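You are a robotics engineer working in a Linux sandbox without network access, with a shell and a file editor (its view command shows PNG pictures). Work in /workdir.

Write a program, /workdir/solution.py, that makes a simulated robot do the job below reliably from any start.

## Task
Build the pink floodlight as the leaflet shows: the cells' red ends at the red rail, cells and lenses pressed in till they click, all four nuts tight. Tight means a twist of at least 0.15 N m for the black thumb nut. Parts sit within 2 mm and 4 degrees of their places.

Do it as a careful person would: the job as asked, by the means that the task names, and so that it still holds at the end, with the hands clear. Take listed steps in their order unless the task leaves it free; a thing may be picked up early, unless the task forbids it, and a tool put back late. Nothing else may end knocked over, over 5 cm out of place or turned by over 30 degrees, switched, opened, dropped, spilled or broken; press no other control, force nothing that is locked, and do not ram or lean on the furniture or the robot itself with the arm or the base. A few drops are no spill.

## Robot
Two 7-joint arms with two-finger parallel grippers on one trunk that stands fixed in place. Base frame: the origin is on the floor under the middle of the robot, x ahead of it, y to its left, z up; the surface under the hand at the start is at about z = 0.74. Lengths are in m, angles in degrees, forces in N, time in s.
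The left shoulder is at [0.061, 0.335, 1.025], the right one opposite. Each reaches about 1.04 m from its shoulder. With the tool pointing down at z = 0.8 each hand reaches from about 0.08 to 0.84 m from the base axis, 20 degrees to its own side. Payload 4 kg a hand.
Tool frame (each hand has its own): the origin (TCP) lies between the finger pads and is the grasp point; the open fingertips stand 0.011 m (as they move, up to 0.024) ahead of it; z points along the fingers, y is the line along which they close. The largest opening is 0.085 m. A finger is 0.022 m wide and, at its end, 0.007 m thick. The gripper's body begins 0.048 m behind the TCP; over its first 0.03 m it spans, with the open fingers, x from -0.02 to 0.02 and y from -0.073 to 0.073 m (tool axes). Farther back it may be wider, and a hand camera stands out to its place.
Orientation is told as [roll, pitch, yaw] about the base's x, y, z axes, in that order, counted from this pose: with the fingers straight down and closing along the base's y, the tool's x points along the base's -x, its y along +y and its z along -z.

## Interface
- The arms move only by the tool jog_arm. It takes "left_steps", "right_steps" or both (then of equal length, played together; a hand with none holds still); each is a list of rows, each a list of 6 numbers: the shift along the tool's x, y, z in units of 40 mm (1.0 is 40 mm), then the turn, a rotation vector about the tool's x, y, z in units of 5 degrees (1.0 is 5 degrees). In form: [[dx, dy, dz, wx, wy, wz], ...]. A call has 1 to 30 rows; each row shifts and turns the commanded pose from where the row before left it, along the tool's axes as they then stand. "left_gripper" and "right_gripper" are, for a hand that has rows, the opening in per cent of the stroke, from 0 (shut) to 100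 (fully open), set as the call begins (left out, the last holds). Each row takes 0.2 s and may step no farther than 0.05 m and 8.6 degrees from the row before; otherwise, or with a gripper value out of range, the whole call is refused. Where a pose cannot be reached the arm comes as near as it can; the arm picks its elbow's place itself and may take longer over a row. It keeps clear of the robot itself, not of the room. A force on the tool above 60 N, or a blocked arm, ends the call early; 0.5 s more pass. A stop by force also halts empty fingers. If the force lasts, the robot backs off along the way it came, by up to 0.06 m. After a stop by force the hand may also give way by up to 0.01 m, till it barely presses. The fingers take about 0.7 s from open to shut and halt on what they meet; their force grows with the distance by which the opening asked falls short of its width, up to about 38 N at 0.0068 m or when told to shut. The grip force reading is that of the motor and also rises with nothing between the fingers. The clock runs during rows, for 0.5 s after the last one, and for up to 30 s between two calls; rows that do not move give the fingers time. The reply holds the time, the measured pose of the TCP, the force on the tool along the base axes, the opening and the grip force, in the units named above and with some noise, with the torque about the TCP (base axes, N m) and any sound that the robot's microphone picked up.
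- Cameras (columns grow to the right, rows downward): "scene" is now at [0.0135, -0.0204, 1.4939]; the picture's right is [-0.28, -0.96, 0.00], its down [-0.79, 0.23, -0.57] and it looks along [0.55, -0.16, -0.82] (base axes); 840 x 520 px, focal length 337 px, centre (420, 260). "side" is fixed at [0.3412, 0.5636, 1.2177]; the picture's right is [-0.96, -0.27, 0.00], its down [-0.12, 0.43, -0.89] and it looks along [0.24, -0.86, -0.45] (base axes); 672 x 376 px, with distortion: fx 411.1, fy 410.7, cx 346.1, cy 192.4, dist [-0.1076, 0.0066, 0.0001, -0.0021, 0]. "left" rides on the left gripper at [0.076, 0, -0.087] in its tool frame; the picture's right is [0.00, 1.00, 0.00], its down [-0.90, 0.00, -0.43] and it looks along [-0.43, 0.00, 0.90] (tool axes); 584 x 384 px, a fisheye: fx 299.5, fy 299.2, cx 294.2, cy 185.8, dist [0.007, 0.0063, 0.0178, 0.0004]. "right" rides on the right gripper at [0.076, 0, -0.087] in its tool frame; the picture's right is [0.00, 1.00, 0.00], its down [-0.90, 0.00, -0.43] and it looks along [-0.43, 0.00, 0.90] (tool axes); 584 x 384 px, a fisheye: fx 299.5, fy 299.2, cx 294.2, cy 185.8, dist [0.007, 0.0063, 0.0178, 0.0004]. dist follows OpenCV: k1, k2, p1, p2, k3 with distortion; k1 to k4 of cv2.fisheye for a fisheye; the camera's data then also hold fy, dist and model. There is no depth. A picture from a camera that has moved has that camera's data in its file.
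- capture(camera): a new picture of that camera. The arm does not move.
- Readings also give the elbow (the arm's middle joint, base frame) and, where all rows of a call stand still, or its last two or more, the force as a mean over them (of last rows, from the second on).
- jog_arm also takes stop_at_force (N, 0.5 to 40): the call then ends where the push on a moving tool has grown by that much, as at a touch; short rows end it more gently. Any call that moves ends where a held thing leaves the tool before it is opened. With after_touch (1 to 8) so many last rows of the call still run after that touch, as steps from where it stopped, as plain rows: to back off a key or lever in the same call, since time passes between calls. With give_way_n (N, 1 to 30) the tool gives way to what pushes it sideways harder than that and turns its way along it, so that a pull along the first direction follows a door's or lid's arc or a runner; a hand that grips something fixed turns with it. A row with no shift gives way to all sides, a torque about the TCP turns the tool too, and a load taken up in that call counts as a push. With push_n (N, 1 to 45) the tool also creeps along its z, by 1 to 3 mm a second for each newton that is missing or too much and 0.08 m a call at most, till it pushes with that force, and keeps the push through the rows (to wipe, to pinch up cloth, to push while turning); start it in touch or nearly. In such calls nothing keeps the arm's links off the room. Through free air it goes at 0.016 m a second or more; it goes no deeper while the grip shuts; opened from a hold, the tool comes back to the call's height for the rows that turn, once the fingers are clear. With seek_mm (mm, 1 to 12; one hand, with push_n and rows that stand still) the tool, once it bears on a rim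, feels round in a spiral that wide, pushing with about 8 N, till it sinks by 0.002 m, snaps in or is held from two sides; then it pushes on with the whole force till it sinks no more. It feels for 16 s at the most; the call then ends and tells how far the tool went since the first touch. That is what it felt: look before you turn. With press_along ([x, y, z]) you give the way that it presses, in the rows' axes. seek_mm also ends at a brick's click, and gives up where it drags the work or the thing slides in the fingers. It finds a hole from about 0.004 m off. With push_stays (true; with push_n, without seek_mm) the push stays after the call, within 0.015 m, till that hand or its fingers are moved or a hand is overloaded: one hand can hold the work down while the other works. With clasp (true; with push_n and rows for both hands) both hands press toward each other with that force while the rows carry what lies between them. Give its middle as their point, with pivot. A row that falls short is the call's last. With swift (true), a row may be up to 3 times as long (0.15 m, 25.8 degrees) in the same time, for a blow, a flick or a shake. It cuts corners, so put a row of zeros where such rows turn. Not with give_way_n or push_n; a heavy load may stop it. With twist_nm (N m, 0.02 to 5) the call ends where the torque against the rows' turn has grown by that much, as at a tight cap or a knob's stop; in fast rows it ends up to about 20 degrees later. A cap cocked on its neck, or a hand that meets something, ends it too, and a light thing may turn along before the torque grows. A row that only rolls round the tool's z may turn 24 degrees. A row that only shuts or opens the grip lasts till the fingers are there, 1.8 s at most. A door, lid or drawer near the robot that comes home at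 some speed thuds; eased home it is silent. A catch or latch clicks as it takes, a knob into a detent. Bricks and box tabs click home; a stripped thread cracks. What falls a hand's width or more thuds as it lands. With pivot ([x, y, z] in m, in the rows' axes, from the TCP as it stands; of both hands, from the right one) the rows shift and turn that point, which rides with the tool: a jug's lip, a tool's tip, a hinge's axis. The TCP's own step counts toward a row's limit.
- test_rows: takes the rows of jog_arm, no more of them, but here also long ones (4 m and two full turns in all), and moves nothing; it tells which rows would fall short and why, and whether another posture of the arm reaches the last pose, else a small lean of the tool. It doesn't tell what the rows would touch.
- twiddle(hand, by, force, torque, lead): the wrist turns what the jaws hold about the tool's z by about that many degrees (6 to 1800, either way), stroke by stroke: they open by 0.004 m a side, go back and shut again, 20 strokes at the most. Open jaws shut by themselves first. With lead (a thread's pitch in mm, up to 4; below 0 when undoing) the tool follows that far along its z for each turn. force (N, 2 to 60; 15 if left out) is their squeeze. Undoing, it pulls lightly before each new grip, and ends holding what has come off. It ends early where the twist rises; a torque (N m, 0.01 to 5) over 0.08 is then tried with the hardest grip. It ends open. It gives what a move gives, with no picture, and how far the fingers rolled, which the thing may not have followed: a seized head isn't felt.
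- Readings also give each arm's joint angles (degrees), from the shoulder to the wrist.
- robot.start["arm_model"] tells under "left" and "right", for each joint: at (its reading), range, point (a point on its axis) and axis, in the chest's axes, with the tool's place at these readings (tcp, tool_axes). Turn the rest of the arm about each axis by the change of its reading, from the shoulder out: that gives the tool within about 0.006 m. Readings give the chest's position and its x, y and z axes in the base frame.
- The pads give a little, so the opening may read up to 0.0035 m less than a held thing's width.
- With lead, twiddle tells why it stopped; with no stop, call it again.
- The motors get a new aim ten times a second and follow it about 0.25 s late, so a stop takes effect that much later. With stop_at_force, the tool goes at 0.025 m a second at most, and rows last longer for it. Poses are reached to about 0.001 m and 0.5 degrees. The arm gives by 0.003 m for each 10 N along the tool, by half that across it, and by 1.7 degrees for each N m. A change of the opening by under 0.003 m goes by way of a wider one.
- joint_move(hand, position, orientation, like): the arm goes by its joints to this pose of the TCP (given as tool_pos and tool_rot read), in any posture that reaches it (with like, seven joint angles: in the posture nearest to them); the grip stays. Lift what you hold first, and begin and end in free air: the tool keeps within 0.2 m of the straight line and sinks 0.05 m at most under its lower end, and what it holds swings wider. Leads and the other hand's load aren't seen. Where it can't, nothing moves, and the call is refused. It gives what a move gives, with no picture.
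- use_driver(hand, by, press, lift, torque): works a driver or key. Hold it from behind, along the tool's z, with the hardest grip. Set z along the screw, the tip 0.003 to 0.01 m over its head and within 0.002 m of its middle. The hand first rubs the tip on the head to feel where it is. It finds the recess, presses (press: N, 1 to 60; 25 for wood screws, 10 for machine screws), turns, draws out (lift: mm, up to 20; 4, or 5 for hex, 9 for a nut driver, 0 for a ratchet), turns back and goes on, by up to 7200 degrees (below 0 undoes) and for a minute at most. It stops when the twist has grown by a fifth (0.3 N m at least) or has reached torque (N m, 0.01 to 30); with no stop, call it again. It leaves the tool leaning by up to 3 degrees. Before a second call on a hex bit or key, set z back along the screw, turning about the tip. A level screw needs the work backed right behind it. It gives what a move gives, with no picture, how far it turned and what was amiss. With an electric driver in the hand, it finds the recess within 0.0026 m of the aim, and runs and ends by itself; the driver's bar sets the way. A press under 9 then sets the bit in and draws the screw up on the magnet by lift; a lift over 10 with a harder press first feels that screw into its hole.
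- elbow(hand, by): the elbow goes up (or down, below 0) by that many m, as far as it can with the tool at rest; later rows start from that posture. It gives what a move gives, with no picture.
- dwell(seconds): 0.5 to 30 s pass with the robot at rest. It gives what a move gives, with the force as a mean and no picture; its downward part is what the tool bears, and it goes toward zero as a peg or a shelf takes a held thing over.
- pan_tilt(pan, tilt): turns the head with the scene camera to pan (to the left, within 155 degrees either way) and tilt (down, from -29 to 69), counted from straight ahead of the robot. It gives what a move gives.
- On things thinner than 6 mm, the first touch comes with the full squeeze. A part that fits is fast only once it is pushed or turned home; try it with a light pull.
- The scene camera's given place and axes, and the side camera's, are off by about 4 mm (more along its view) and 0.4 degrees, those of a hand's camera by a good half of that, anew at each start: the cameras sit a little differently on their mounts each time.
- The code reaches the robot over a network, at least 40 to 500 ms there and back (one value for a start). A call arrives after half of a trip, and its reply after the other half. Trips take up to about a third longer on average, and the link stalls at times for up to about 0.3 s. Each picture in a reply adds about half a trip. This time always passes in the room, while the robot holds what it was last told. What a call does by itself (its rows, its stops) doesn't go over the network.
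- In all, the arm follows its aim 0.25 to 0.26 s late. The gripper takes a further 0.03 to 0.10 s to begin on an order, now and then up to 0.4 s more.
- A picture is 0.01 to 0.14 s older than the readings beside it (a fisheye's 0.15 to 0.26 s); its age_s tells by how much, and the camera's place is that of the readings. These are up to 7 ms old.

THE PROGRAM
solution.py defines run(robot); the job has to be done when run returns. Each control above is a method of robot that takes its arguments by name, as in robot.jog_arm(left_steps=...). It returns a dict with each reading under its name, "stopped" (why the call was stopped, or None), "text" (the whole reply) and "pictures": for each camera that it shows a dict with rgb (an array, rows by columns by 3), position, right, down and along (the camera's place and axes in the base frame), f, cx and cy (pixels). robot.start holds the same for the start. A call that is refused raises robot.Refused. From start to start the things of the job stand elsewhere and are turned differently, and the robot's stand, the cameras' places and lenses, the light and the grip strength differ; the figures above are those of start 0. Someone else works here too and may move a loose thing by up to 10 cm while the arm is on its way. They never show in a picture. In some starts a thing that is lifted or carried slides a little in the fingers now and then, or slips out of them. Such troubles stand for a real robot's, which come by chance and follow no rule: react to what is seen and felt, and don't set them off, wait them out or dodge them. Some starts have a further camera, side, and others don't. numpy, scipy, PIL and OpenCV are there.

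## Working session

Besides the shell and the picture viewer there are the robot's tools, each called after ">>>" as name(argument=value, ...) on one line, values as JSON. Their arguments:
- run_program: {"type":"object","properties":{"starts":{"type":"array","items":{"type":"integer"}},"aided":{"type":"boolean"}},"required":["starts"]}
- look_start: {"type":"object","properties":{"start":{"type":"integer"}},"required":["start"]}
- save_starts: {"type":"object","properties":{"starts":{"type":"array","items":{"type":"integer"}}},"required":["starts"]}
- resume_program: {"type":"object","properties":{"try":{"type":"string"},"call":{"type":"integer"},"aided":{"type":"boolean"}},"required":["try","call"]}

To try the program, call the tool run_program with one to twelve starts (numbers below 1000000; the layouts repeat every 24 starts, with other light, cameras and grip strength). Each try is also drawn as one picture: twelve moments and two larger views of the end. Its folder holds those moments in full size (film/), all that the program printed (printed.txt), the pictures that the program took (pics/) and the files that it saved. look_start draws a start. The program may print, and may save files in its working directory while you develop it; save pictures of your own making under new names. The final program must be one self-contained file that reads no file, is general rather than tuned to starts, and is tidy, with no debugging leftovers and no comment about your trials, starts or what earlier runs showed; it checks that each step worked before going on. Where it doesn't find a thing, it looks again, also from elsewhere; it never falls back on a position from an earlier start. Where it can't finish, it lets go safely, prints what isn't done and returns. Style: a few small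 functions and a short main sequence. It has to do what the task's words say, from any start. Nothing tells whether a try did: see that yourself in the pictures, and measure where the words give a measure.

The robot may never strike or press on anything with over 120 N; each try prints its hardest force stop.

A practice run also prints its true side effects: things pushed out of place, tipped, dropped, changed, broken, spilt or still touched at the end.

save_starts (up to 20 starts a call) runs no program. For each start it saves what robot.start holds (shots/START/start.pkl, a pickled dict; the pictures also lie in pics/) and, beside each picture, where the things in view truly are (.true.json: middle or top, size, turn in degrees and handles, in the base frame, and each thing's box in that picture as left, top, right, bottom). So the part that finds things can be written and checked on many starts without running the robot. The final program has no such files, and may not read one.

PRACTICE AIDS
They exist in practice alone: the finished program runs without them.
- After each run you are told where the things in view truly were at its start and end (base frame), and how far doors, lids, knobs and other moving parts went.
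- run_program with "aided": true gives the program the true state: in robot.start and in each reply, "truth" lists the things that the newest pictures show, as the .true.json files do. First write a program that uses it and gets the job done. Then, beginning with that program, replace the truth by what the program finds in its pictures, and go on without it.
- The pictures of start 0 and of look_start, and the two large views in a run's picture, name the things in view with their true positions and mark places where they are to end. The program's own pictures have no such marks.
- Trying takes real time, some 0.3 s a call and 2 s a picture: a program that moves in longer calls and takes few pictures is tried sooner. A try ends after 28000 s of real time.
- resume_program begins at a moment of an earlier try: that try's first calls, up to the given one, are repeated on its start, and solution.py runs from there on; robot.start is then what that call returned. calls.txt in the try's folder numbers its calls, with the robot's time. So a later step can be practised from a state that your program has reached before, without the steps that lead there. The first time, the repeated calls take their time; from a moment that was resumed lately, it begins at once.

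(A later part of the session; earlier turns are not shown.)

```bash
cd /workdir && cat src/2_vision.py
```

```text
# ---------------------------------------------------------------- seeing

def camera_pose(picture):
    T = np.eye(4)
    T[:3] = np.column_stack([picture[key] for key in ('right', 'down', 'along', 'position')])
    return T


class View:
    """A picture, the pose of its camera and a mask of what is hidden in it."""

    def __init__(self, picture, camera, tool=None):
        self.rgb = np.asarray(picture['rgb'], np.float32)
        self.camera, self.tool = camera, tool
        self.focal = np.array([picture['f'], picture.get('fy', picture['f'])])
        self.centre = np.array([picture['cx'], picture['cy']])
        self.fisheye = picture.get('model') == 'fisheye'
        self.dist = picture.get('dist', np.zeros(5))
        self.hidden = np.zeros(self.rgb.shape[:2], np.uint8)

    def pixels(self, points):
        local = (np.asarray(points) - self.camera[:3, 3]) @ self.camera[:3, :3]
        side, depth = norm(local[..., :2], axis=-1) + 1e-12, np.maximum(local[..., 2], 1e-3)
        if self.fisheye:
            r, terms = np.arctan2(side, depth), self.dist
        else:
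            r, terms = side / depth, self.dist[:2]
        r = r * (1 + sum(k * r ** (2 * i + 2) for i, k in enumerate(terms)))
        return self.centre + self.focal * local[..., :2] * (r / side)[..., None]

    def flat(self, points):
        """Where a pinhole camera would show the points: straight edges stay straight."""
        local = (points - self.camera[:3, 3]) @ self.camera[:3, :3]
        return self.focal * local[:, :2] / np.maximum(local[:, 2:], 2e-3)

    def outline(self, body):
        """The corners on the outline of a convex body, points along it, and their tangents."""
        order = cv2.convexHull(self.flat(body).astype(np.float32), returnPoints=False)[:, 0]
        corners = body[np.append(order, order[0])]
        run = np.r_[0, np.cumsum(norm(np.diff(self.pixels(corners), axis=0), axis=1) + 1e-6)]
        count = int(np.clip(run[-1] / 4, 20, 300))
        at = np.interp((np.arange(count) + 0.5) / count * run[-1], run, np.arange(len(run)))
        tangents = np.diff(corners, axis=0)[at.astype(int)]
        return corners, corners[at.astype(int)] + tangents * (at % 1)[:, None], tangents

    def hide(self, bodies):
        for body in bodies:
            polygon = self.pixels(self.outline(body)[1]).round().astype(np.int32)
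            cv2.fillPoly(self.hidden, [polygon], 1)
            cv2.polylines(self.hidden, [polygon], True, 1, 5)

    def shows(self, pixels):
        pixels = np.float32(pixels).reshape(-1, pixels.shape[-2], 2)
        clear = np.pad(1 - self.hidden[3:-3, 3:-3], 3)
        return cv2.remap(clear, pixels, None, cv2.INTER_NEAREST).squeeze() > 0

    def from_above(self, middle, span, step):
        """The picture laid onto a level plane: its colours, places and what is in view."""
        x, y = [np.arange(-half, half, step) for half in np.broadcast_to(span, 2)]
        places = np.stack(np.meshgrid(x, y, [0.0], indexing='ij'), -1)[:, :, 0] + middle
        pixels = np.float32(self.pixels(places))
        blur = max(0.3, 0.4 * step * self.focal[0] / norm(middle - self.camera[:3, 3]))
        rgb = cv2.remap(cv2.GaussianBlur(self.rgb, (0, 0), blur), pixels, None, cv2.INTER_LINEAR)
        return rgb, places, self.shows(pixels)


def contrasts(rgb):
    """Brightness and two colour differences, on a scale that the light's strength only shifts."""
    mix = [[0.33, 1.0, -0.6], [0.34, -1.0, -0.6], [0.33, 0.0, 1.2]]
    return np.float32(np.log(np.float32(rgb) + 20) @ mix)


def sketch(part, yaw, slant, step):
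    """The part on the mat, as View.from_above shows it to a camera that looks along slant."""
    half = int((extent(part) + 7 * MM) / step)
    image = np.full((6 * half + 3, 6 * half + 3, 3), TONES['mat'][0], np.uint8)
    for shape in sorted(part.shapes, key=lambda shape: shape.layer):
        points = apply(pose(yaw=yaw), shape.points)
        level = points[:, :2] - (points[:, 2:] - part.top) * slant[:2] / slant[2]
        corners = np.int32((level[:, ::-1] / step * 3 + 3 * half + 1).round())
        cv2.fillConvexPoly(image, cv2.convexHull(corners), TONES[shape.tone][0])
    return cv2.resize(image, (2 * half + 1,) * 2, interpolation=cv2.INTER_AREA)


def detect(view, part, place, span, least=0.45):
    """Rough poses of all that looks like the part within span of a place: [(score, pose)], best first."""
    size = extent(part)
    step = np.clip(size / 20, 1.2 * MM, 3 * MM)
    slant = place + part.top * UP - view.camera[:3, 3]
    rgb, places, seen = view.from_above(place + part.top * UP, np.add(span, size + 0.01), step)
    if not seen.any():
        return []
    rgb[~seen] = np.median(rgb[seen], axis=0)
    image, blur = contrasts(rgb), max(0.5, 0.8 * norm(slant) / view.focal[0] / step)
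    yaws, scores = np.arange(0, max(part.period, 1), 6), []
    for yaw in yaws:
        model = contrasts(cv2.GaussianBlur(sketch(part, yaw, slant, step), (0, 0), blur))
        model -= model.mean(axis=(0, 1))
        strength = cv2.matchTemplate(image, model, cv2.TM_CCORR) / (model ** 2).sum()
        likeness = cv2.matchTemplate(image, model, cv2.TM_CCOEFF_NORMED)
        scores.append(np.pad(likeness * np.clip(2 * strength, 0, 1), len(model) // 2))
    best, turn, found = np.max(scores, axis=0), np.argmax(scores, axis=0), []
    while best.max() > least and len(found) < 12:
        at = np.unravel_index(best.argmax(), best.shape)
        found.append((best[at], pose(places[at] - part.top * UP, yaws[turn[at]])))
        best[norm(places - places[at], axis=-1) < max(0.018, 0.6 * size)] = 0
    return found


def inside(polygon, points, margin):
    """Which points lie in a closed convex polygon that is grown by margin."""
    sides = np.diff(polygon, axis=0)
    outward = sides[:, ::-1] * (1, -1) / (norm(sides, axis=1, keepdims=True) + 1e-9)
    return (((points[:, None] - polygon[:-1]) * outward).sum(axis=2) < margin).all(axis=1)


Edges = namedtuple('Edges', 'view tone points normals pixels sought')


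def find_edges(view, part, T, reach):
    """Seeks the picture's edges within reach pixels of the outlines of the part at T."""
    outlines = [view.outline(apply(T, shape.points)) for shape in part.shapes]
    polygons = [view.flat(corners) for corners, _, _ in outlines]
    offsets, found = np.arange(-reach - 1.5, reach + 1.6, 0.2), []
    for shape, (_, points, tangents) in zip(part.shapes, outlines):
        if not shape.traced:
            continue
        pixels = view.pixels(points)
        keep = view.shows(pixels)
        for other, polygon in zip(part.shapes, polygons):
            if other is not shape and other.layer >= shape.layer:
                keep &= ~inside(polygon, view.flat(points), 1.5)
        if not keep.any():
            continue
        points, pixels = points[keep], pixels[keep]
        normals = (view.pixels(points + 0.01 * tangents[keep]) - pixels)[:, ::-1] * (1, -1)
        normals /= norm(normals, axis=1, keepdims=True) + 1e-12
        across = np.float32(pixels[:, None] + normals[:, None] * offsets[:, None])
        profile = cv2.remap(view.rgb, across, None, cv2.INTER_CUBIC, borderMode=cv2.BORDER_REPLICATE)
        drop = -5 * ndimage.gaussian_filter1d(profile @ TONES[shape.tone][1], 3, order=1, mode='nearest')
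        peaks = (drop == ndimage.maximum_filter1d(drop, 5)) & (abs(offsets) <= reach) & (drop > 2.5)
        merit = drop * peaks * view.shows(across) * np.exp(-0.5 * (offsets / reach) ** 2)
        hit = merit.max(axis=1) > 0
        found.append(Edges(view, shape.tone, apply(inv(T), points[hit]), normals[hit],
                           across[hit, merit.argmax(axis=1)[hit]], len(points)))
    return found


def misfit(edges, T):
    return ((edges.view.pixels(apply(T, edges.points)) - edges.pixels) * edges.normals).sum(axis=1)


def agreement(found, T):
    """The share of the outlines at which the pictures show an edge; each tone counts alike."""
    shares = []
    for tone in {edges.tone for edges in found}:
        alike = [edges for edges in found if edges.tone == tone]
        met = sum((abs(misfit(edges, T)) < 1.0).sum() for edges in alike)
        shares.append(met / max(10, sum(edges.sought for edges in alike)))
    return np.mean(shares) if shares else 0.0


def fit(views, part, guess, doubt, reach=8, axes=None):
    """Fits the part's outlines to the views and returns its pose and their agreement.

    doubt tells how far the guess may be off along and about the given axes (mm, degrees).
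    """
    axes = guess if axes is None else axes
    local, scale, x = inv(axes) @ guess, np.append(doubt, 0.3), np.zeros(7)

    def posed(x):
        return axes @ nudge(x * scale) @ local

    def errors(x):
        return np.concatenate([misfit(edges, posed(x)) for edges in found]) + x[6] * scale[6]

    for radius in (reach, max(2, 0.6 * reach), max(2, 0.3 * reach), 1.5):
        found = [edges for view in views for edges in find_edges(view, part, posed(x), radius)]
        if sum(len(edges.points) for edges in found) < 8:
            return guess, 0.0
        now = errors(x)
        slopes = np.column_stack([(errors(x + 1e-3 * d) - now) / 1e-3 for d in np.eye(7)])
        change = np.zeros(7)
        for width in np.geomspace(radius, radius / 4, 8):
            weights = 1 / (1 + ((now + slopes @ change) / width) ** 2) / (0.1 + 0.003 * len(now))
            change = -np.linalg.solve(slopes.T * weights @ slopes + np.eye(7), slopes.T * weights @ now + x)
        x = x + change
    return posed(x), agreement(found, posed(x))


LYING = (5, 5, 0.1, 0.1, 0.1, 5)       # doubts for a part flat on the bench
PROPPED = (5, 5, 4, 0, 6, 5)            # and for one that may rest on something


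def recognise(view, part, place, span):
    """The fitted poses of all parts of this kind that the view shows within span of a place."""
    doubt = PROPPED if part is CELL else LYING
    fits = [fit([view], part, rough, doubt) for _, rough in detect(view, part, place, span)]
    return [T for T, quality in fits if quality > 0.6]


def clearance_map(view, middle, span, step, ignore=()):
    """For each place on the bench, the distance to the nearest thing that is not bare mat.

    ignore lists bodies that are taken to be bare mat.
    """
    rgb, places, seen = view.from_above(middle, span, step)
    image = contrasts(cv2.GaussianBlur(rgb, (0, 0), 0.8))
    greyish = seen & (norm(image[..., 1:] - contrasts(TONES['mat'][0])[1:], axis=-1) < 0.2)
    off = image - np.median(image[greyish if greyish.any() else seen], axis=0)
    bare = ~seen | (abs(off[..., 0]) < 0.33) & (norm(off[..., 1:], axis=-1) < 0.12)
    for body in ignore:
        polygon = view.flat(view.outline(body)[0])
        bare |= inside(polygon, view.flat(places.reshape(-1, 3)), 0).reshape(bare.shape)
    return places, ndimage.distance_transform_edt(np.pad(bare, 1))[1:-1, 1:-1] * step
```

```bash
cd /workdir && cat src/3_arm.py
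```

```text
# ---------------------------------------------------------------- the arms

FINGERS_DOWN = np.diag([-1.0, 1, -1, 1])
MOUNT = np.array([[0, -0.9026, -0.4305, 0.076], [1, 0, 0, 0],
                  [0, -0.4305, 0.9026, -0.087], [0, 0, 0, 1]])
HAND_LENGTH, ARM_LENGTH = 0.3095, 0.726     # TCP to wrist; wrist to shoulder at the most
WRIST_RANGE = 158                           # roll either way from its middle
WIDE = 0.085
STILL = [[0.0] * 6]


def decompose(T):
    """A tool pose as its tilt from upright (a rotation vector) and its yaw."""
    axis = np.cross(-UP, T[:3, 2])
    tilt = axis / (norm(axis) + 1e-12) * np.radians(angle_between(-UP, T[:3, 2]))
    return tilt, heading(-turned(T, -tilt)[:3, 0])


def jog(rows, gap=None, **options):
    """Plays rows ({arm: rows}) together, with the fingers set to gap; tells if it was stopped."""
    count = max(map(len, rows.values()))
    for first in range(0, count, 30):
        for arm, own in rows.items():
            options[arm.name + '_steps'] = (own + STILL * (count - len(own)))[first:first + 30]
            if gap is not None:
                options[arm.name + '_gripper'] = float(min(100, 100 * gap / WIDE))
        reply = arm.robot.jog_arm(**options)
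        for arm in rows:
            arm.read(reply)
        if reply['stopped']:
            return True
    return False


class Arm:
    def __init__(self, robot, name):
        self.robot, self.name = robot, name
        self.side = 1 if name == 'left' else -1
        self.shoulder = np.array([0.0615, self.side * 0.3352, 1.025])
        self.mount, self.origin = MOUNT, np.zeros(3)
        self.read(robot.start)

    def read(self, reply):
        roll, pitch, yaw = reply[self.name + '_tool_rot']
        self.tool = pose(self.origin + reply[self.name + '_tool_pos'], yaw, pitch, roll) @ FINGERS_DOWN
        self.gap = reply[self.name + '_finger_gap']
        self.twist = reply[self.name + '_moment'][2]
        self.clicked = 'snap' in str(reply.get('heard'))

    def span(self, T):
        """From the shoulder to the wrist, with the tool at T."""
        return T[:3, 3] - HAND_LENGTH * T[:3, 2] - self.shoulder

    def roll(self, T):
        """The wrist's turn from the middle of its range, with the tool at T."""
        return wrap(decompose(T)[1] - heading(self.span(T)) - 180)

    def strain(self, T):
        """How awkward the pose is for this arm; infinite where it cannot get there."""
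        length, roll = norm(self.span(T)), abs(self.roll(T))
        if length > ARM_LENGTH or roll > WRIST_RANGE:
            return np.inf
        return max(0, (length - 0.70) / 0.02) ** 2 + (roll / 140) ** 4 + roll / 900

    def facing(self, place, shift, roll=0.0, lean=0.0):
        """The tool pointed at a place and then shifted, leaning back as far as the reach asks."""
        bearing = heading(place - self.shoulder)
        hand = pose(yaw=180 + roll) @ FINGERS_DOWN @ pose(pitch=lean) @ pose(shift)
        for back in range(0, 50, 5):
            T = pose(place, bearing, -back) @ hand
            if norm(self.span(T)) < ARM_LENGTH:
                return T
        raise Failed(f'the {self.name} hand cannot reach there')

    def rows(self, *goals, step=0.045):
        """Rows through the goals that turn the wrist the way round that it can go."""
        T, rows = self.tool, []
        for goal in goals:
            first, last = [np.r_[P[:3, 3], decompose(P)[0], heading(self.span(P)) + 180 + self.roll(P)]
                           for P in (T, goal)]
            way = last - first
            count = int(max(norm(way[:3]) / step, (np.degrees(norm(way[3:6])) + abs(way[6])) / 8.4)) + 1
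            for at in np.linspace(first, last, count + 1)[1:]:
                ahead = turned(pose(at[:3], at[6]) @ FINGERS_DOWN, at[3:6])
                change, T = inv(T) @ ahead, ahead
                turn = Rotation.from_matrix(change[:3, :3]).as_rotvec(degrees=True)
                rows.append(np.r_[change[:3, 3] / 0.04, turn / 5].tolist())
        return rows

    def move(self, *goals, step=0.045, gap=None, **options):
        return jog({self: self.rows(*goals, step=step) + STILL}, gap, **options)

    def settle(self, goal):
        """Goes to the goal and takes out what error the arm leaves."""
        for _ in range(3):
            error = inv(goal) @ self.tool
            if norm(error[:3, 3]) < 0.3 * MM and norm(cv2.Rodrigues(error[:3, :3])[0]) < 0.005:
                return
            self.move(goal, step=0.02)

    def grip(self, gap):
        jog({self: STILL}, gap)

    def rise(self, height=TRAVEL):
        if self.tool[2, 3] < height - 3 * MM:
            self.move(above(self.tool, height), step=0.025)

    def park(self):
        """Takes the hand out of the head camera's view and out of the other hand's way."""
        place = [0.40, self.side * 0.47, 1.0]
        if norm(self.tool[:3, 3] - place) > 0.01:
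            self.read(self.robot.joint_move(hand=self.name, position=place, orientation=[0, 0, 180],
                                            like=[0, 20, 0, 90, 0, 70, 0]))

    def look(self):
        picture = self.robot.capture(camera=self.name)['pictures'][self.name]
        view = View(picture, self.tool @ self.mount, self.tool)
        view.hide([apply(self.tool, body) for body in gripper_bodies(self.gap)])
        return view

    def calibrate(self, place, known):
        """Finds how the camera sits on the hand, from several views of the lenses round a place.

        Shifts the arm's readings to agree with the known lenses, and returns the lenses seen.
        """
        lenses, sights = [], []
        for roll, lean, aside in ((-120, 0, 0.07), (-70, 22, -0.06), (-20, 0, 0.08),
                                  (20, 25, -0.08), (70, 22, 0.06), (120, 0, -0.07)):
            self.move(self.facing(place, (0, aside, -0.125), roll, lean), gap=WIDE)
            view = self.look()
            for T in recognise(view, LENS, place, 0.11):
                top = apply(T, (0, 0, 17.2 * MM))
                if all(norm(top - lens) > 0.018 for lens in lenses):
                    lenses.append(top)
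                sights.append((view, norm(top - lenses, axis=1).argmin(), view.pixels(top)))
        if len(sights) < len(lenses) + 4:
            raise Failed(f'the {self.name} camera sees too few lenses to be calibrated')

        def tops(x):
            return lenses + np.c_[x[7:].reshape(-1, 2), np.full(len(lenses), x[6])] * MM

        def errors(x):
            for view, _, _ in sights:
                view.camera = view.tool @ MOUNT @ nudge(x)
            misses = [(view.pixels(tops(x)[i]) - pixel) / 0.4 for view, i, pixel in sights]
            return np.concatenate(misses + [x[:7] / (3, 3, 3, 0.3, 0.3, 0.3, 0.5)])

        x = least_squares(errors, np.zeros(7 + 2 * len(lenses)), loss='soft_l1').x
        x = least_squares(errors, x, loss='cauchy', f_scale=2).x
        shifts = [a - b for a in known for b in tops(x) if norm(a - b) < 5 * MM] or [np.zeros(3)]
        self.mount = MOUNT @ nudge(x)
        self.origin = np.append(np.median(shifts, axis=0)[:2], -x[6] * MM)
        return tops(x)


# ---------------------------------------------------------------- choosing a grip

SLACK = 12 * MM                 # how much wider than a part the fingers open to take it

# hold is the tool's pose in the part's frame; source and goal are poses of the part.
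Plan = namedtuple('Plan', 'cost arm width hold source goal')


def alike(T, period):
    """The poses in which a part looks as it does at T."""
    return [T @ pose(yaw=yaw) for yaw in range(0, 360, period or 15)]


def grasps(part):
    """All ways to hold the part: (cost, width, tool pose in the part's frame)."""
    for (turn, width, cost), flip, lean in product(part.grips, (0, 180), range(-24, 31, 3)):
        sine, cosine = np.sin(np.radians(lean)), np.cos(np.radians(lean))
        back = tip_length(width) + (11 * abs(sine) - 5) * MM / cosine
        upright = pose((part.floor + 5 * MM) * UP, turn + flip) @ FINGERS_DOWN
        yield cost + (lean / 10) ** 2, width, upright @ pose(pitch=lean) @ pose((0, 0, -back))


@lru_cache
def hand_points(gap):
    """Points spread over the gripper and its camera, in the tool frame."""
    bodies = gripper_bodies(gap) + [slab(24, 24, -115, -78, at=(80, 0))]
    pairs = np.vstack([(body[:, None] + body).reshape(-1, 3) / 2 for body in bodies])
    return np.unique(pairs.round(4), axis=0)


def crowding(points, case):
    """A cost that rises as the points come near the case."""
    local = abs(apply(inv(case), points)) / MM
    boxes = (local - (56, 76, 61), abs(local - (42, 86, 0)) - (9, 9, 70))
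    distance = min(norm(np.maximum(box, 0), axis=1).min() for box in boxes)
    return max(0, 8 - distance) ** 2 / 2


def choose_grip(arms, part, source, goals, hindrance=lambda tool, width: 0):
    """The easiest way to bring the part from source to one of the goals, or None."""
    def easiest(poses, extra=lambda tool, width: 0):
        tools = [T @ hold for T in poses]
        costs = [arm.strain(above(tool)) for tool in tools]
        costs = [c + extra(tool, width) if c < least else c for c, tool in zip(costs, tools)]
        return min(costs), poses[np.argmin(costs)]

    best, least, sources = None, np.inf, alike(source, part.period)
    for (cost, width, hold), arm in product(sorted(grasps(part), key=lambda way: way[0]), arms):
        leaving, goal = easiest(goals)
        if cost + leaving < least:
            taking, start = easiest(sources, hindrance)
            if cost + leaving + taking < least:
                least = cost + leaving + taking
                best = Plan(least, arm, width, hold, start, goal)
    return best
```

```bash
cd /workdir && cat src/4_job.py
```

```text
# ---------------------------------------------------------------- finding things

class Bench:
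    """The two arms and what is known about the work."""

    def __init__(self, robot):
        self.robot = robot
        self.arms = [Arm(robot, 'left'), Arm(robot, 'right')]
        self.middle = np.array([0.62, 0.0, BENCH])      # of the area in which the parts lie
        self.case = self.overview = None
        self.fitted = {name: [] for name in SEAT}
        self.tight = []

    def use(self, arm):
        """Parks every hand but this one."""
        for other in self.arms:
            if other is not arm:
                other.rise()
                other.park()
        return arm

    def survey(self):
        self.use(None)
        picture = self.robot.capture(camera='scene')['pictures']['scene']
        self.overview = View(picture, camera_pose(picture))
        return self.overview

    def peer(self, place, distance, arm=None):
        """A view from about straight above a place, by the given hand or the nearer one."""
        arm = self.use(arm or min(self.arms, key=lambda arm: norm(place - arm.shoulder)))
        arm.move(arm.facing(place, (-0.01, 0, -distance), -heading(place - arm.shoulder), 15), gap=WIDE)
        return arm.look()

    def sightings(self, part):
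        """Rough poses of the part: from the head first, then from the hands passing over the bench."""
        yield from detect(self.survey(), part, self.middle, (0.24, 0.5))
        for shift in product((0.12, -0.12, 0.36, -0.36), (-0.1, 0.1)):
            place = self.middle + (shift[1], shift[0], 0)
            yield from detect(self.peer(place, 0.22), part, place, 0.14)

    def track(self, view, doubt=3.0):
        """Measures the case anew; tells whether the view shows it about where it was."""
        T, quality = fit([view], assembly(self.fitted), self.case, (doubt, doubt, 0.1, 0.1, 0.1, doubt), 6)
        if quality > 0.5:
            self.case = pose(foot(T), heading(T[:3, 0]))
        return quality > 0.5

    def find_case(self):
        case = assembly(self.fitted)
        for _, rough in chain([(0, self.case)] * (self.case is not None), self.sightings(case)):
            for self.case in recognise(self.peer(foot(rough), 0.2), case, foot(rough), 0.05):
                if self.track(self.peer(foot(self.case), 0.15)):
                    return
        raise Failed('the case was not found')

    def calibrate(self):
        lenses = [T[:3, 3] for _, T in islice(self.sightings(LENS), 4)]
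        if not lenses:
            raise Failed('no lens was found')
        place, known = np.median(lenses, axis=0), []
        for arm in self.arms:
            known = self.use(arm).calibrate(place, known)

    def free_places(self, radius, ignore=()):
        """Places with bare mat all round, those that both hands reach well first."""
        places, room = clearance_map(self.overview, self.middle, (0.2, 0.45), 3 * MM, ignore)
        places = places[::5, ::5][room[::5, ::5] > radius]
        return sorted(places, key=lambda place: max(norm(place - arm.shoulder) for arm in self.arms))


def examine(bench, plan, part):
    """Measures the part from two sides; returns its pose and the last view, or None."""
    arm, T, views = bench.use(plan.arm), plan.source, []
    for aside in (0.06, 0.0):
        tool = pose(T[:3, 3] - plan.source[:3, 3]) @ plan.source @ plan.hold
        outward = arm.span(tool) / norm(arm.span(tool))
        way = np.copysign(1, outward @ tool[:3, 1]) * tool[:3, 1] + 0.2 * outward
        arm.move(above(pose(-aside * way) @ tool), gap=WIDE)
        views.append(arm.look())
        found = recognise(views[-1], part, foot(T), aside / 2 + 0.01)
        if not found:
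            return None
        T = min(found, key=lambda other: apart(other, T))
    T, quality = fit(views, part, T, PROPPED if part is CELL else LYING, 4)
    return (T, views[-1]) if quality > 0.6 else None


# ---------------------------------------------------------------- moving parts

def bodies(part, T):
    return [apply(T, shape.points) for shape in part.shapes]


def plan_move(bench, part, T, goals, view=None):
    """Plans the way to a goal or, where no grip serves both ends, to a better place on the mat."""
    if view is not None and not part.period:
        own = apply(T, drum(15, 0, 19))
        places, room = clearance_map(view, foot(T), 0.06, 1.5 * MM, [own])

    def hindrance(tool, width):
        cost = crowding(apply(tool, hand_points(width + SLACK)), bench.case)
        if view is not None and not part.period:
            tips = apply(tool, slab(8, (width + SLACK) / 2 / MM + 4, 20, 20))
            cells = ((tips - places[0, 0])[:, :2] / (1.5 * MM)).astype(int)
            cost += max(0, 10 - room[tuple(cells.T)].min() / MM) ** 2 / 10
        return cost

    plan = choose_grip(bench.arms, part, T, goals, hindrance)
    if plan and plan.cost < 7:
        return plan
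    for place in bench.free_places(extent(part) + 0.012, [apply(T, outgrown(part))])[:12]:
        stops = [S for S in alike(pose(place), 30) if angle_between(S[:3, 0], bench.case[:3, 0]) < 65]
        first = choose_grip(bench.arms, part, T, stops, hindrance)
        second = first and choose_grip(bench.arms, part, first.goal, goals)
        if second and (not plan or second.cost + 3 < plan.cost):
            return first
    return plan


def take(bench, plan, part):
    """Grips the part and returns its pose in the tool's frame."""
    arm, tool = bench.use(plan.arm), plan.source @ plan.hold
    arm.move(above(tool), raised(tool, 0.02), gap=plan.width + SLACK)
    arm.settle(raised(tool, 0.02))
    arm.move(tool, step=4 * MM, stop_at_force=5)
    if arm.tool[2, 3] > tool[2, 3] + 4 * MM:
        raise Failed(f'a finger met something beside the {part.name}')
    held = inv(plan.hold)
    held[:3, 3] = (inv(arm.tool) @ plan.source)[:3, 3] * (1, 0, 1)
    arm.grip(0)
    if abs(arm.gap - plan.width) > 4 * MM:
        arm.grip(plan.width + SLACK)
        raise Failed(f'the fingers missed the {part.name}')
    return held


def fetch(bench, part, goals):
    """Finds a loose part of this kind and grips it; returns the plan and its pose in the hand."""
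    for _, rough in bench.sightings(part):
        if (abs((inv(bench.case) @ rough)[:2, 3]) < (0.06, 0.095)).all():
            continue
        plan = plan_move(bench, part, rough, goals)
        seen = plan and examine(bench, plan, part)
        plan = seen and plan_move(bench, part, seen[0], goals, seen[1])
        if plan:
            return plan, take(bench, plan, part)
    raise Failed(f'no {part.name} was found within reach')


def regard(bench, plan, part, held):
    """Looks at the part in the fingers and at the case; returns the part's pose in the hand."""
    arm = plan.arm
    if arm.gap < plan.width - 4 * MM:
        raise Failed(f'the {part.name} slipped out of the fingers')
    view, T = arm.look(), arm.tool @ held
    axes = pose(T[:3, 3] - arm.tool[:3, 3]) @ arm.tool
    T, quality = fit([view], part, T, (2, 0.3, 0.5, 0.3, 2, 0.5), 8, axes)
    view.hide([apply(T, outgrown(part, 1))])
    if not bench.track(view) and extent(part) < 0.05:
        raise Failed('the case is not where it was')
    return inv(arm.tool) @ T


def lower(arm, part, tool):
    """Lowers the part till it bears and clicks it in; tells whether it came home."""
    arm.move(raised(tool, -5 * MM), step=2.5 * MM, stop_at_force=4)
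    clicked = arm.clicked
    if part.press and arm.tool[2, 3] < tool[2, 3] + part.entry - 3 * MM:
        arm.move(raised(tool, -20 * MM), step=2 * MM, stop_at_force=part.press)
    return abs(arm.tool[2, 3] - tool[2, 3]) < (4 if clicked or arm.clicked else 1.7) * MM


def insert(bench, plan, part, held):
    arm, seat = plan.arm, inv(bench.case) @ plan.goal
    arm.move(above(arm.tool), above(plan.goal @ inv(held)))
    held = regard(bench, plan, part, held)
    for dx, dy in ((0, 0), (0, 0), (0.8, 0), (-0.8, 0), (0, 0.8), (0, -0.8)):
        arm.move(raised(bench.case @ seat @ inv(held), part.entry + 3 * MM), step=0.025)
        held = regard(bench, plan, part, held)
        tool = bench.case @ pose((dx * MM, dy * MM, 0)) @ seat @ inv(held)
        arm.settle(raised(tool, part.entry + 3 * MM))
        if lower(arm, part, tool):
            return
    raise Failed(f'the {part.name} does not go into its place')


def let_go(bench, arm):
    arm.grip(arm.gap + 6 * MM)
    arm.rise(TRAVEL + 0.01)


def set_down(bench, arm, tool):
    arm.move(above(arm.tool), above(tool), raised(tool, 0.025))
    arm.move(raised(tool, -3 * MM), step=4 * MM, stop_at_force=4)
    let_go(bench, arm)


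def check_seated(bench, arm, part, at):
    view = bench.peer(foot(bench.case), 0.14, arm)
    bench.fitted[part.name].append(at)
    bench.track(view)
    seat = bench.case @ seat_of(part, at)
    T, quality = fit([view], part, seat, LYING, 5)


def ways_in(part, at):
    """The poses at its place in which a part leaves room for the fingers, in the case's frame."""
    if part is CELL:
        return [seat_of(part, at) @ pose(9 * MM * UP, roll=6 * np.sign(at[1])) @ pose(-9 * MM * UP)]
    return alike(seat_of(part, at), 15 if part is NUT else 180)


def install(bench, part, at):
    """Brings one part to its place in the case."""
    for _ in range(5):
        plan = None
        try:
            goals = [bench.case @ T for T in ways_in(part, at)]
            plan, held = fetch(bench, part, goals)
            if apart(plan.goal, goals[0]) > MM:
                set_down(bench, plan.arm, plan.goal @ inv(held))
                continue
            insert(bench, plan, part, held)
            let_go(bench, plan.arm)
            return check_seated(bench, plan.arm, part, at)
        except Failed as trouble:
            print(f'{trouble}; trying again')
            if plan and plan.arm.gap > plan.width - 4 * MM:
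                set_down(bench, plan.arm, plan.source @ plan.hold)
            bench.use(None)
            bench.find_case()
    raise Failed(f'a {part.name} could not be fitted')


# ---------------------------------------------------------------- the nuts

STROKE = 315            # a multiple of 45 degrees, so that the fingers find the same flats again


def stud_pose(case, at):
    return case @ seat_of(NUT, at)


def nearer_pose(bench):
    """The nearest pose of the case in which each hand stands upright over its two studs."""
    def fine(case):
        studs = [(bench.arms[at[1] < 0], stud_pose(case, at)) for at in STUDS]
        return all(norm(arm.span(above(T @ FINGERS_DOWN))) < ARM_LENGTH - 0.012 for arm, T in studs)

    shifts = sorted(product(np.arange(0, -0.25, -0.01), (0, 0.02, -0.02), range(-20, 21, 5)),
                    key=lambda s: norm(s[:2]) + abs(s[2]) * MM)
    for dx, dy, yaw in shifts:
        case = pose((dx, dy, 0)) @ bench.case @ pose(yaw=yaw)
        if fine(case):
            return case
    raise Failed('the studs are out of reach')


def slide_case(bench, goal):
    """Slides the case over the mat by the bar of its frame."""
    for _ in range(3):
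        if apart(bench.case, goal) < 5 * MM and angle_between(bench.case[:3, 0], goal[:3, 0]) < 3:
            return
        plan = choose_grip(bench.arms, FRAME, bench.case @ seat_of(FRAME), [goal @ seat_of(FRAME)])
        held = take(bench, plan, FRAME._replace(period=360))
        plan.arm.move(plan.goal @ inv(held), step=5 * MM, stop_at_force=20)
        bench.case = plan.arm.tool @ held @ inv(seat_of(FRAME))
        let_go(bench, plan.arm)
        plan.arm.grip(WIDE)
        if not bench.track(plan.arm.look()):
            bench.find_case()
    raise Failed('the case does not slide')


def spin(angle, lead=0.0, step=22.5):
    """Rows that roll the tool and follow a thread."""
    count = int(np.ceil(abs(angle) / step))
    return [[0.0, 0.0, angle / 360 * lead / count / 0.04, 0.0, 0.0, angle / count / 5]] * count


def grip_nuts(bench, studs):
    """Sets the open hands round their nuts ({arm: stud}), with the wrists wound back."""
    for arm, at in studs.items():
        place = stud_pose(bench.case, at)[:3, 3]
        arm.move(arm.facing(place, 0.06, 157.5), gap=WIDE)
        bench.track(arm.look())
    for arm, at in studs.items():
        tool = arm.facing(stud_pose(bench.case, at)[:3, 3], 0.029, 157.5)
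        arm.move(raised(tool, 0.016), gap=0.036)
        arm.settle(raised(tool, 0.016))
        if arm.move(tool, step=4 * MM, stop_at_force=5):
            raise Failed('a finger met a nut')
        arm.settle(tool)


def screw_down(bench, studs):
    arms = list(studs)
    grip_nuts(bench, studs)
    for _ in range(9):
        if jog({arm: STILL * 3 + spin(STROKE, THREAD_PITCH) + STILL for arm in arms}, 0.0205, twist_nm=0.1):
            break
        jog({arm: STILL * 3 + spin(-STROKE) for arm in arms}, 0.034)


def run(robot):
    bench = Bench(robot)
    bench.calibrate()
    bench.find_case()
    bench.middle = bench.case[:3, 3] - (0.09, 0, 0)
    for part, places in ((CELL, BAYS), (BOARD, MIDDLE), (LENS, SOCKETS), (FILTER, MIDDLE),
                         (FRAME, MIDDLE), (NUT, STUDS)):
        for at in places:
            install(bench, part, at)
    bench.use(None)
```

```bash
cd /workdir; ls dev runs; cat dev/rec.py dev/mk.sh dev/ed.py
```

```text
dev:
a1.py
a2.py
a3.py
a4.py
base.py
cam.py
dims.py
e1.py
e2.py
e3.py
e4.py
e5.py
e6.py
e7.py
ed.py
fl.py
g0.py
g1.py
g2.py
geo.py
lint.py
load.py
look.py
lst.py
mk.sh
mos.py
moved.py
ov.py
rec.py
sol.py
t1.py
t10.py
t11.py
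t12.py
t13.py
t14.py
t2.py
t3.py
t4.py
t5.py
t6.py
t7.py
t8.py
t9.py
tile.py
tr.sh
x1.py

runs:
003_start0
004_start0
005_start0
006_start0
007_start0
008_start0
009_start0
010_start0
011_start1
012_start1
012_start3
013_start1
013_start13
013_start2
013_start23
013_start4
013_start5


# ---- dev wrapper
import pickle as _pickle, time as _time, sys as _sys, traceback as _tb
_T = []
def _say(*a): _T.append('%3d ' % (len(_REC.log) - 1) + ' '.join(str(x) for x in a))
def _show(T): return '%.1f %.1f %.1f |' % tuple(T[:3, 3] * 1000) + ' %.1f %.1f %.1f' % tuple(Rotation.from_matrix(T[:3, :3]).as_euler('xyz', degrees=True))
_NAMES = {'case': 'floodlight case', 'board': 'lamp board', 'filter': 'pink filter', 'frame': 'front frame', 'cell': 'lithium cell', 'lens': 'lamp lens', 'nut': 'black thumb nut'}
def _true(part, T):
    l = [t for t in getattr(_REC, 'truth_', []) if t['name'] == _NAMES[part.name]]
    if not l: return ''
    t = min(l, key=lambda t: norm(T[:3, 3] - t['centre']))
    return 'TRUE %d %d %d y%d t%d' % (*np.round(np.array(t['centre'][:2] + t['foot_top_z'][:1]) * 1000), wrap(t['yaw'] + 90), t['tilt'])
class Recorder:
    truth_ = []
    def __init__(s, robot):
        s._r = robot; s.start = robot.start; s.Refused = robot.Refused; s.log = []; s.t0 = _time.time(); s.states = {}; s.bench = None
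        s._add('start', {}, robot.start)
    def _add(s, name, kw, r):
        d = dict(r); d['pictures'] = {c: {k: v for k, v in p.items() if k != 'rgb'} for c, p in r.get('pictures', {}).items()}
        d['real'] = _time.time() - s.t0
        s.log.append((name, dict(kw), d))
        if r.get('truth'): s.truth_ = r['truth']
        b = s.bench
        if b: s.states[len(s.log) - 1] = _pickle.dumps(dict(middle=b.middle, case=b.case, fitted=b.fitted, tight=b.tight, mounts=[a.mount for a in b.arms], origins=[a.origin for a in b.arms]))
        if name == 'jog_arm':
            extra = [l[:150] for l in r['text'].split('\n') if not l.startswith(('left_', 'right_', 'time', 'chest', 'head')) and 'joints allow' not in l and 'changed by' not in l and l.strip()]
            if extra or r['stopped'] or 'twist_nm' in kw or 'stop_at_force' in kw:
                for n in ('left', 'right'):
                    if n + '_steps' in kw: _say('    jog', n[0], 't', r['time'], {k: v for k, v in kw.items() if 'steps' not in k and 'gripper' not in k}, r[n + '_tool_pos'], r[n + '_tool_rot'], 'F', r[n + '_ft_force'], 'M', r[n + '_moment'][2], 'g', r[n + '_finger_gap'], 'STOP' if r['stopped'] else '', *extra)
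    def __getattr__(s, name):
        def call(**kw):
            r = getattr(s._r, name)(**kw); s._add(name, kw, r); return r
        return call
def _after(owner, name, note):
    f = owner[name] if isinstance(owner, dict) else getattr(owner, name)
    def g(*a, **k):
        r = f(*a, **k); note(r, _sys._getframe(1).f_code.co_name, *a, **k); return r
    owner.__setitem__(name, g) if isinstance(owner, dict) else setattr(owner, name, g)
_FITS = []
def _fit(r, who, views, part, guess, *a, **k):
    _FITS.append((len(_REC.log) - 1, who, tuple(part._replace(shapes=[tuple(s) for s in part.shapes])), guess, r))
    if who in ('recognise', '<listcomp>'): return
    _say('  fit', who, part.name, _show(r[0]), 'q %.2f' % r[1], 'd', ((r[0] - guess)[:3, 3] * 1000).round(1), _true(part, r[0]))
_after(globals(), 'fit', _fit)
_after(globals(), 'take', lambda r, who, bench, plan, part: _say('TAKE', part.name, plan.arm.name, 'cost %.1f' % plan.cost, 'gap', plan.arm.gap, 'real %d' % (_time.time() - _REC.t0)))
_after(globals(), 'lower', lambda r, who, arm, part, tool: _say('  lower', r, '%.1f' % ((arm.tool - tool)[2, 3] * 1000)))
_after(Arm, 'calibrate', lambda r, who, arm, *a: _say('CAL', arm.name, (arm.origin * 1000).round(1), _show(inv(MOUNT) @ arm.mount)))
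_after(Bench, '__init__', lambda r, who, b, *a: setattr(_REC, 'bench', b))
_print = print
def print(*a): _say('PRINT', *a); _print(len(_REC.log) - 1, *a)
def _restore(robot, run_dir, call):
    b = Bench(robot); st = _pickle.loads(_pickle.load(open(f'/workdir/{run_dir}/states.pkl', 'rb'))[call])
    for a, m in zip(b.arms, st.pop('mounts')): a.mount = m
    for a, m in zip(b.arms, st.pop('origins')): a.origin = m; a.read(robot.start)
    b.__dict__.update(st); return b
_run = run
def run(robot):
    global _REC
    _REC = Recorder(robot)
    try: _run(_REC)
    except Exception: print(_tb.format_exc()[-700:])
    finally:
        _pickle.dump(_REC.log, open('log.pkl', 'wb')); _pickle.dump(_REC.states, open('states.pkl', 'wb')); _pickle.dump(_FITS, open('fits.pkl', 'wb')); open('trace.txt', 'w').write('\n'.join(_T) + '\n')
        _print('real', round(_time.time() - _REC.t0), 'cpu', round(_time.process_time()))
#!/bin/bash
# mk.sh [extra dev files...]: builds solution.py
cd /workdir; cat src/*.py > dev/sol.py; cat src/*.py "$@" > solution.py
def sub(f,*pairs):
    p='/workdir/'+f; s=open(p).read()
    for a,b in zip(pairs[::2],pairs[1::2]):
        assert a in s,a
        s=s.replace(a,b)
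    open(p,'w').write(s)
def between(f,a,b,new):
    p='/workdir/'+f; s=open(p).read(); i=s.index(a); j=s.index(b,i+1) if b else len(s)
    open(p,'w').write(s[:i]+new+s[j:])
```

```bash
cd /workdir && cat dev/load.py dev/ov.py dev/look.py dev/fl.py dev/tr.sh dev/t7.py; ls runs/013_start5 runs/013_start5/film | head -40; df -h /workdir | tail -1
```

```text
import glob,json,pickle,os,numpy as np
from PIL import Image
np.set_printoptions(precision=2,suppress=True,linewidth=200)
def rundir(n):
    n,_,s=str(n).partition('_'); return sorted(glob.glob(f'/workdir/runs/{int(n):03d}_start{s or "*"}'))[0]
class Pic(dict):
    def __missing__(s,k):
        if k=='rgb': return np.array(Image.open(s['file']).convert('RGB'))
        raise KeyError(k)
def load(n):
    """list of captured pictures with the last readings"""
    d=rundir(n); log=pickle.load(open(d+'/log.pkl','rb'))
    st=pickle.load(open(d+'/states.pkl','rb')) if os.path.exists(d+'/states.pkl') else {}
    files=sorted([f for f in glob.glob(d+'/pics/*.png') if not os.path.basename(f).startswith('000_')],key=lambda f:int(os.path.basename(f).split('_')[0]))
    out=[];last=None
    for i,(name,kw,r) in enumerate(log):
        if 'left_tool_pos' in r: last=r
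        if name!='start':
            for c,p in r['pictures'].items():
                p=Pic(p); p['cam']=c; p['read']=last; p['call']=i; p['truth']=r.get('truth'); out.append(p)
                if st: p['state']=pickle.loads(st[i]); p['mount']=pickle.loads(st[max(st)])['mounts'][c=='right']; p['origin']=pickle.loads(st[max(st)]).get('origins',[0,0])[c=='right']
    files=files[-len(out):] if out else []
    assert len(files)==len(out),(len(files),len(out))
    for p,f in zip(out,files):
        assert p['cam'] in f,(p['cam'],f)
        p['file']=f
    return out,log
from sol import *
from PIL import Image
def overlay(view, items, scale=2, box=None, reach=1.5, mask=True):
    im=cv2.resize(np.uint8(view.rgb),None,fx=scale,fy=scale,interpolation=cv2.INTER_CUBIC)
    S=lambda p:tuple(np.int32(np.round((np.clip(p,-5000,5000)+.5)*scale-.5)).tolist())
    if mask:
        cs,_=cv2.findContours(cv2.resize(view.hidden,None,fx=scale,fy=scale,interpolation=cv2.INTER_NEAREST),cv2.RETR_LIST,cv2.CHAIN_APPROX_NONE)
        cv2.drawContours(im,cs,-1,(255,160,0),1)
    allp=[]
    for part,T in items:
        for sh in part.shapes:
            px=view.pixels(view.outline(apply(T,sh.points))[1]); allp.append(px)
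            if sh.traced:
                for p in px: cv2.circle(im,S(p),0,(0,255,255),-1)
        for e in find_edges(view,part,T,reach):
            for p,m in zip(e.pixels,misfit(e,T)): cv2.circle(im,S(p),1,(0,255,0) if abs(m)<1 else (255,0,0),-1)
    if box=='auto':
        p=np.vstack(allp); c=(p.min(0)+p.max(0))/2; h=max((p.max(0)-p.min(0)).max()*.65,30)
        box=(c[0]-h,c[1]-h,c[0]+h,c[1]+h)
    im=Image.fromarray(im)
    if box is not None: im=im.crop([int(b*scale) for b in box])
    return im
def sheet(ims,out,cols,size=None):
    if size: ims=[i.resize(size,Image.LANCZOS) for i in ims]
    w,h=ims[0].size; S=Image.new('RGB',(w*cols,h*-(-len(ims)//cols)))
    for i,m in enumerate(ims): S.paste(m,(i%cols*w,i//cols*h))
    S.save(out)
def show(T): return '%7.1f %7.1f %6.1f |'%tuple(T[:3,3]*1000)+' %.1f %.1f %.1f'%tuple(Rotation.from_matrix(T[:3,:3]).as_euler('xyz',degrees=True))
N={'floodlight case':assembly({k:[] for k in SEAT}),'lamp board':BOARD,'pink filter':FILTER,'front frame':FRAME,'lithium cell':CELL,'lamp lens':LENS,'black thumb nut':NUT}
MOUNT0=np.array([[0, -0.9026, -0.4305, 0.076], [1, 0, 0, 0], [0, -0.4305, 0.9026, -0.087], [0, 0, 0, 1]])
def hand_view(p):
    r=p['read']; n=p['cam']; mount=p.get('mount',MOUNT0)
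    if n=='scene': return View(p,camera_pose(p))
    tool=pose(np.add(r[n+'_tool_pos'],p.get('origin',0)),*r[n+'_tool_rot'][::-1])@np.diag([-1,1,-1,1.])
    v=View(p,tool@mount,tool); v.hide([apply(tool,b) for b in gripper_bodies(r[n+'_finger_gap'])]); return v
"""look.py size cols run:call[:partname|:raw] ..."""
from ov import *
from load import *
import sys
ims=[];size=int(sys.argv[1]);cache={};sq=False
for a in sys.argv[3:]:
    run,call,*o=a.split(':')
    if run not in cache: cache[run]=load(run)[0],pickle.load(open(rundir(run)+'/fits.pkl','rb'))
    pics,fits=cache[run]; p=[p for p in pics if p['call']>=int(call)][0]; v=hand_view(p)
    items={f[2][0]:(Part(*f[2])._replace(shapes=[Shape(*s) for s in f[2][1]]),f[4][0]) for f in fits if f[0]==p['call'] and (not o or f[2][0]==o[0])}
    sq|=bool(o and items)
    ims.append(overlay(v,list(items.values()),3 if o and items else 2,'auto' if o and items else None,mask=o!=['raw']))
sheet(ims,'v/a.png',int(sys.argv[2]),(size,size if sq else size*384//584))
from ov import *
from load import *
import sys
fits=pickle.load(open(rundir(sys.argv[1])+'/fits.pkl','rb'))
for f in fits:
    if int(sys.argv[2])<=f[0]<=int(sys.argv[3]) and f[4][1]>=float(sys.argv[4]): print(f[0],f[1][:6],f[2][0],show(f[4][0]),'%.2f'%f[4][1])
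#!/bin/bash
# tr.sh run_start from to [grep]
n=${1%_*}; s=${1#*_}
awk -v a=$2 -v b=$3 '$1>=a && $1<=b' /workdir/runs/$(printf %03d $n)_start$s/trace.txt | grep -E "${4:-.}" | sed -E "s/\{'stop_at_force': ([0-9]+)\}/f\1/; s/ +/ /g; s/, /,/g; s/-0\.0 /0 /g; s/ 0\.0 / 0 /g; s/; the commanded pose is now the measured one//"
from ov import *
import pickle,json,glob,time,types
for s in range(24):
    rb=types.SimpleNamespace(start=pickle.load(open(f'shots/{s}/start.pkl','rb'))); arms=[Arm(rb,'left'),Arm(rb,'right')]
    th=list({(t['name'],tuple(t['centre'])):t for f in glob.glob(f'shots/{s}/pics/*.true.json') for t in json.load(open(f))['things']}.values())
    P=lambda t:pose([*t['centre'][:2],t['foot_top_z'][0]],t['yaw']+90)
    C=[P(t) for t in th if 'case' in t['name']][0]; out=[];t0=time.time();HP={}
    def hind(T,w):
        if w not in HP: HP[w]=hand_points(w+SLACK)
        return crowding(apply(T,HP[w]),C)
    for n,spots in (('lithium cell',BAYS),('lamp board',MIDDLE),('lamp lens',SOCKETS),('pink filter',MIDDLE),('front frame',MIDDLE),('black thumb nut',STUDS)):
        part=N[n];out.append(part.name[:2])
        for t,at in zip([t for t in th if t['name']==n],spots):
            p=choose_grip(arms,part,P(t),alike(C@seat_of(part,at),180 if part is LENS else part.period),.74,hind)
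            out.append('--' if not p else '%s%d%s'%(p.arm.name[0].upper(),round(angle_between(p.leave[:3,2],-UP))*(1 if p.leave[2,0]>=0 else -1),'w'*(p.width>.03)+'!'*int(hind(p.take,p.width)>8)))
    print(s,*out,round(time.time()-t0,1))
runs/013_start5:
calls.txt
film
film.png
fits.pkl
log.pkl
pics
printed.txt
solution.py
states.pkl
trace.txt

runs/013_start5/film:
00_0s.png
01_47s.png
02_74s.png
03_140s.png
04_213s.png
05_272s.png
06_383s.png
07_470s.png
08_540s.png
09_666s.png
10_746s.png
11_905s.png
/dev/vda        252G  2.0G   80G   3% /
```

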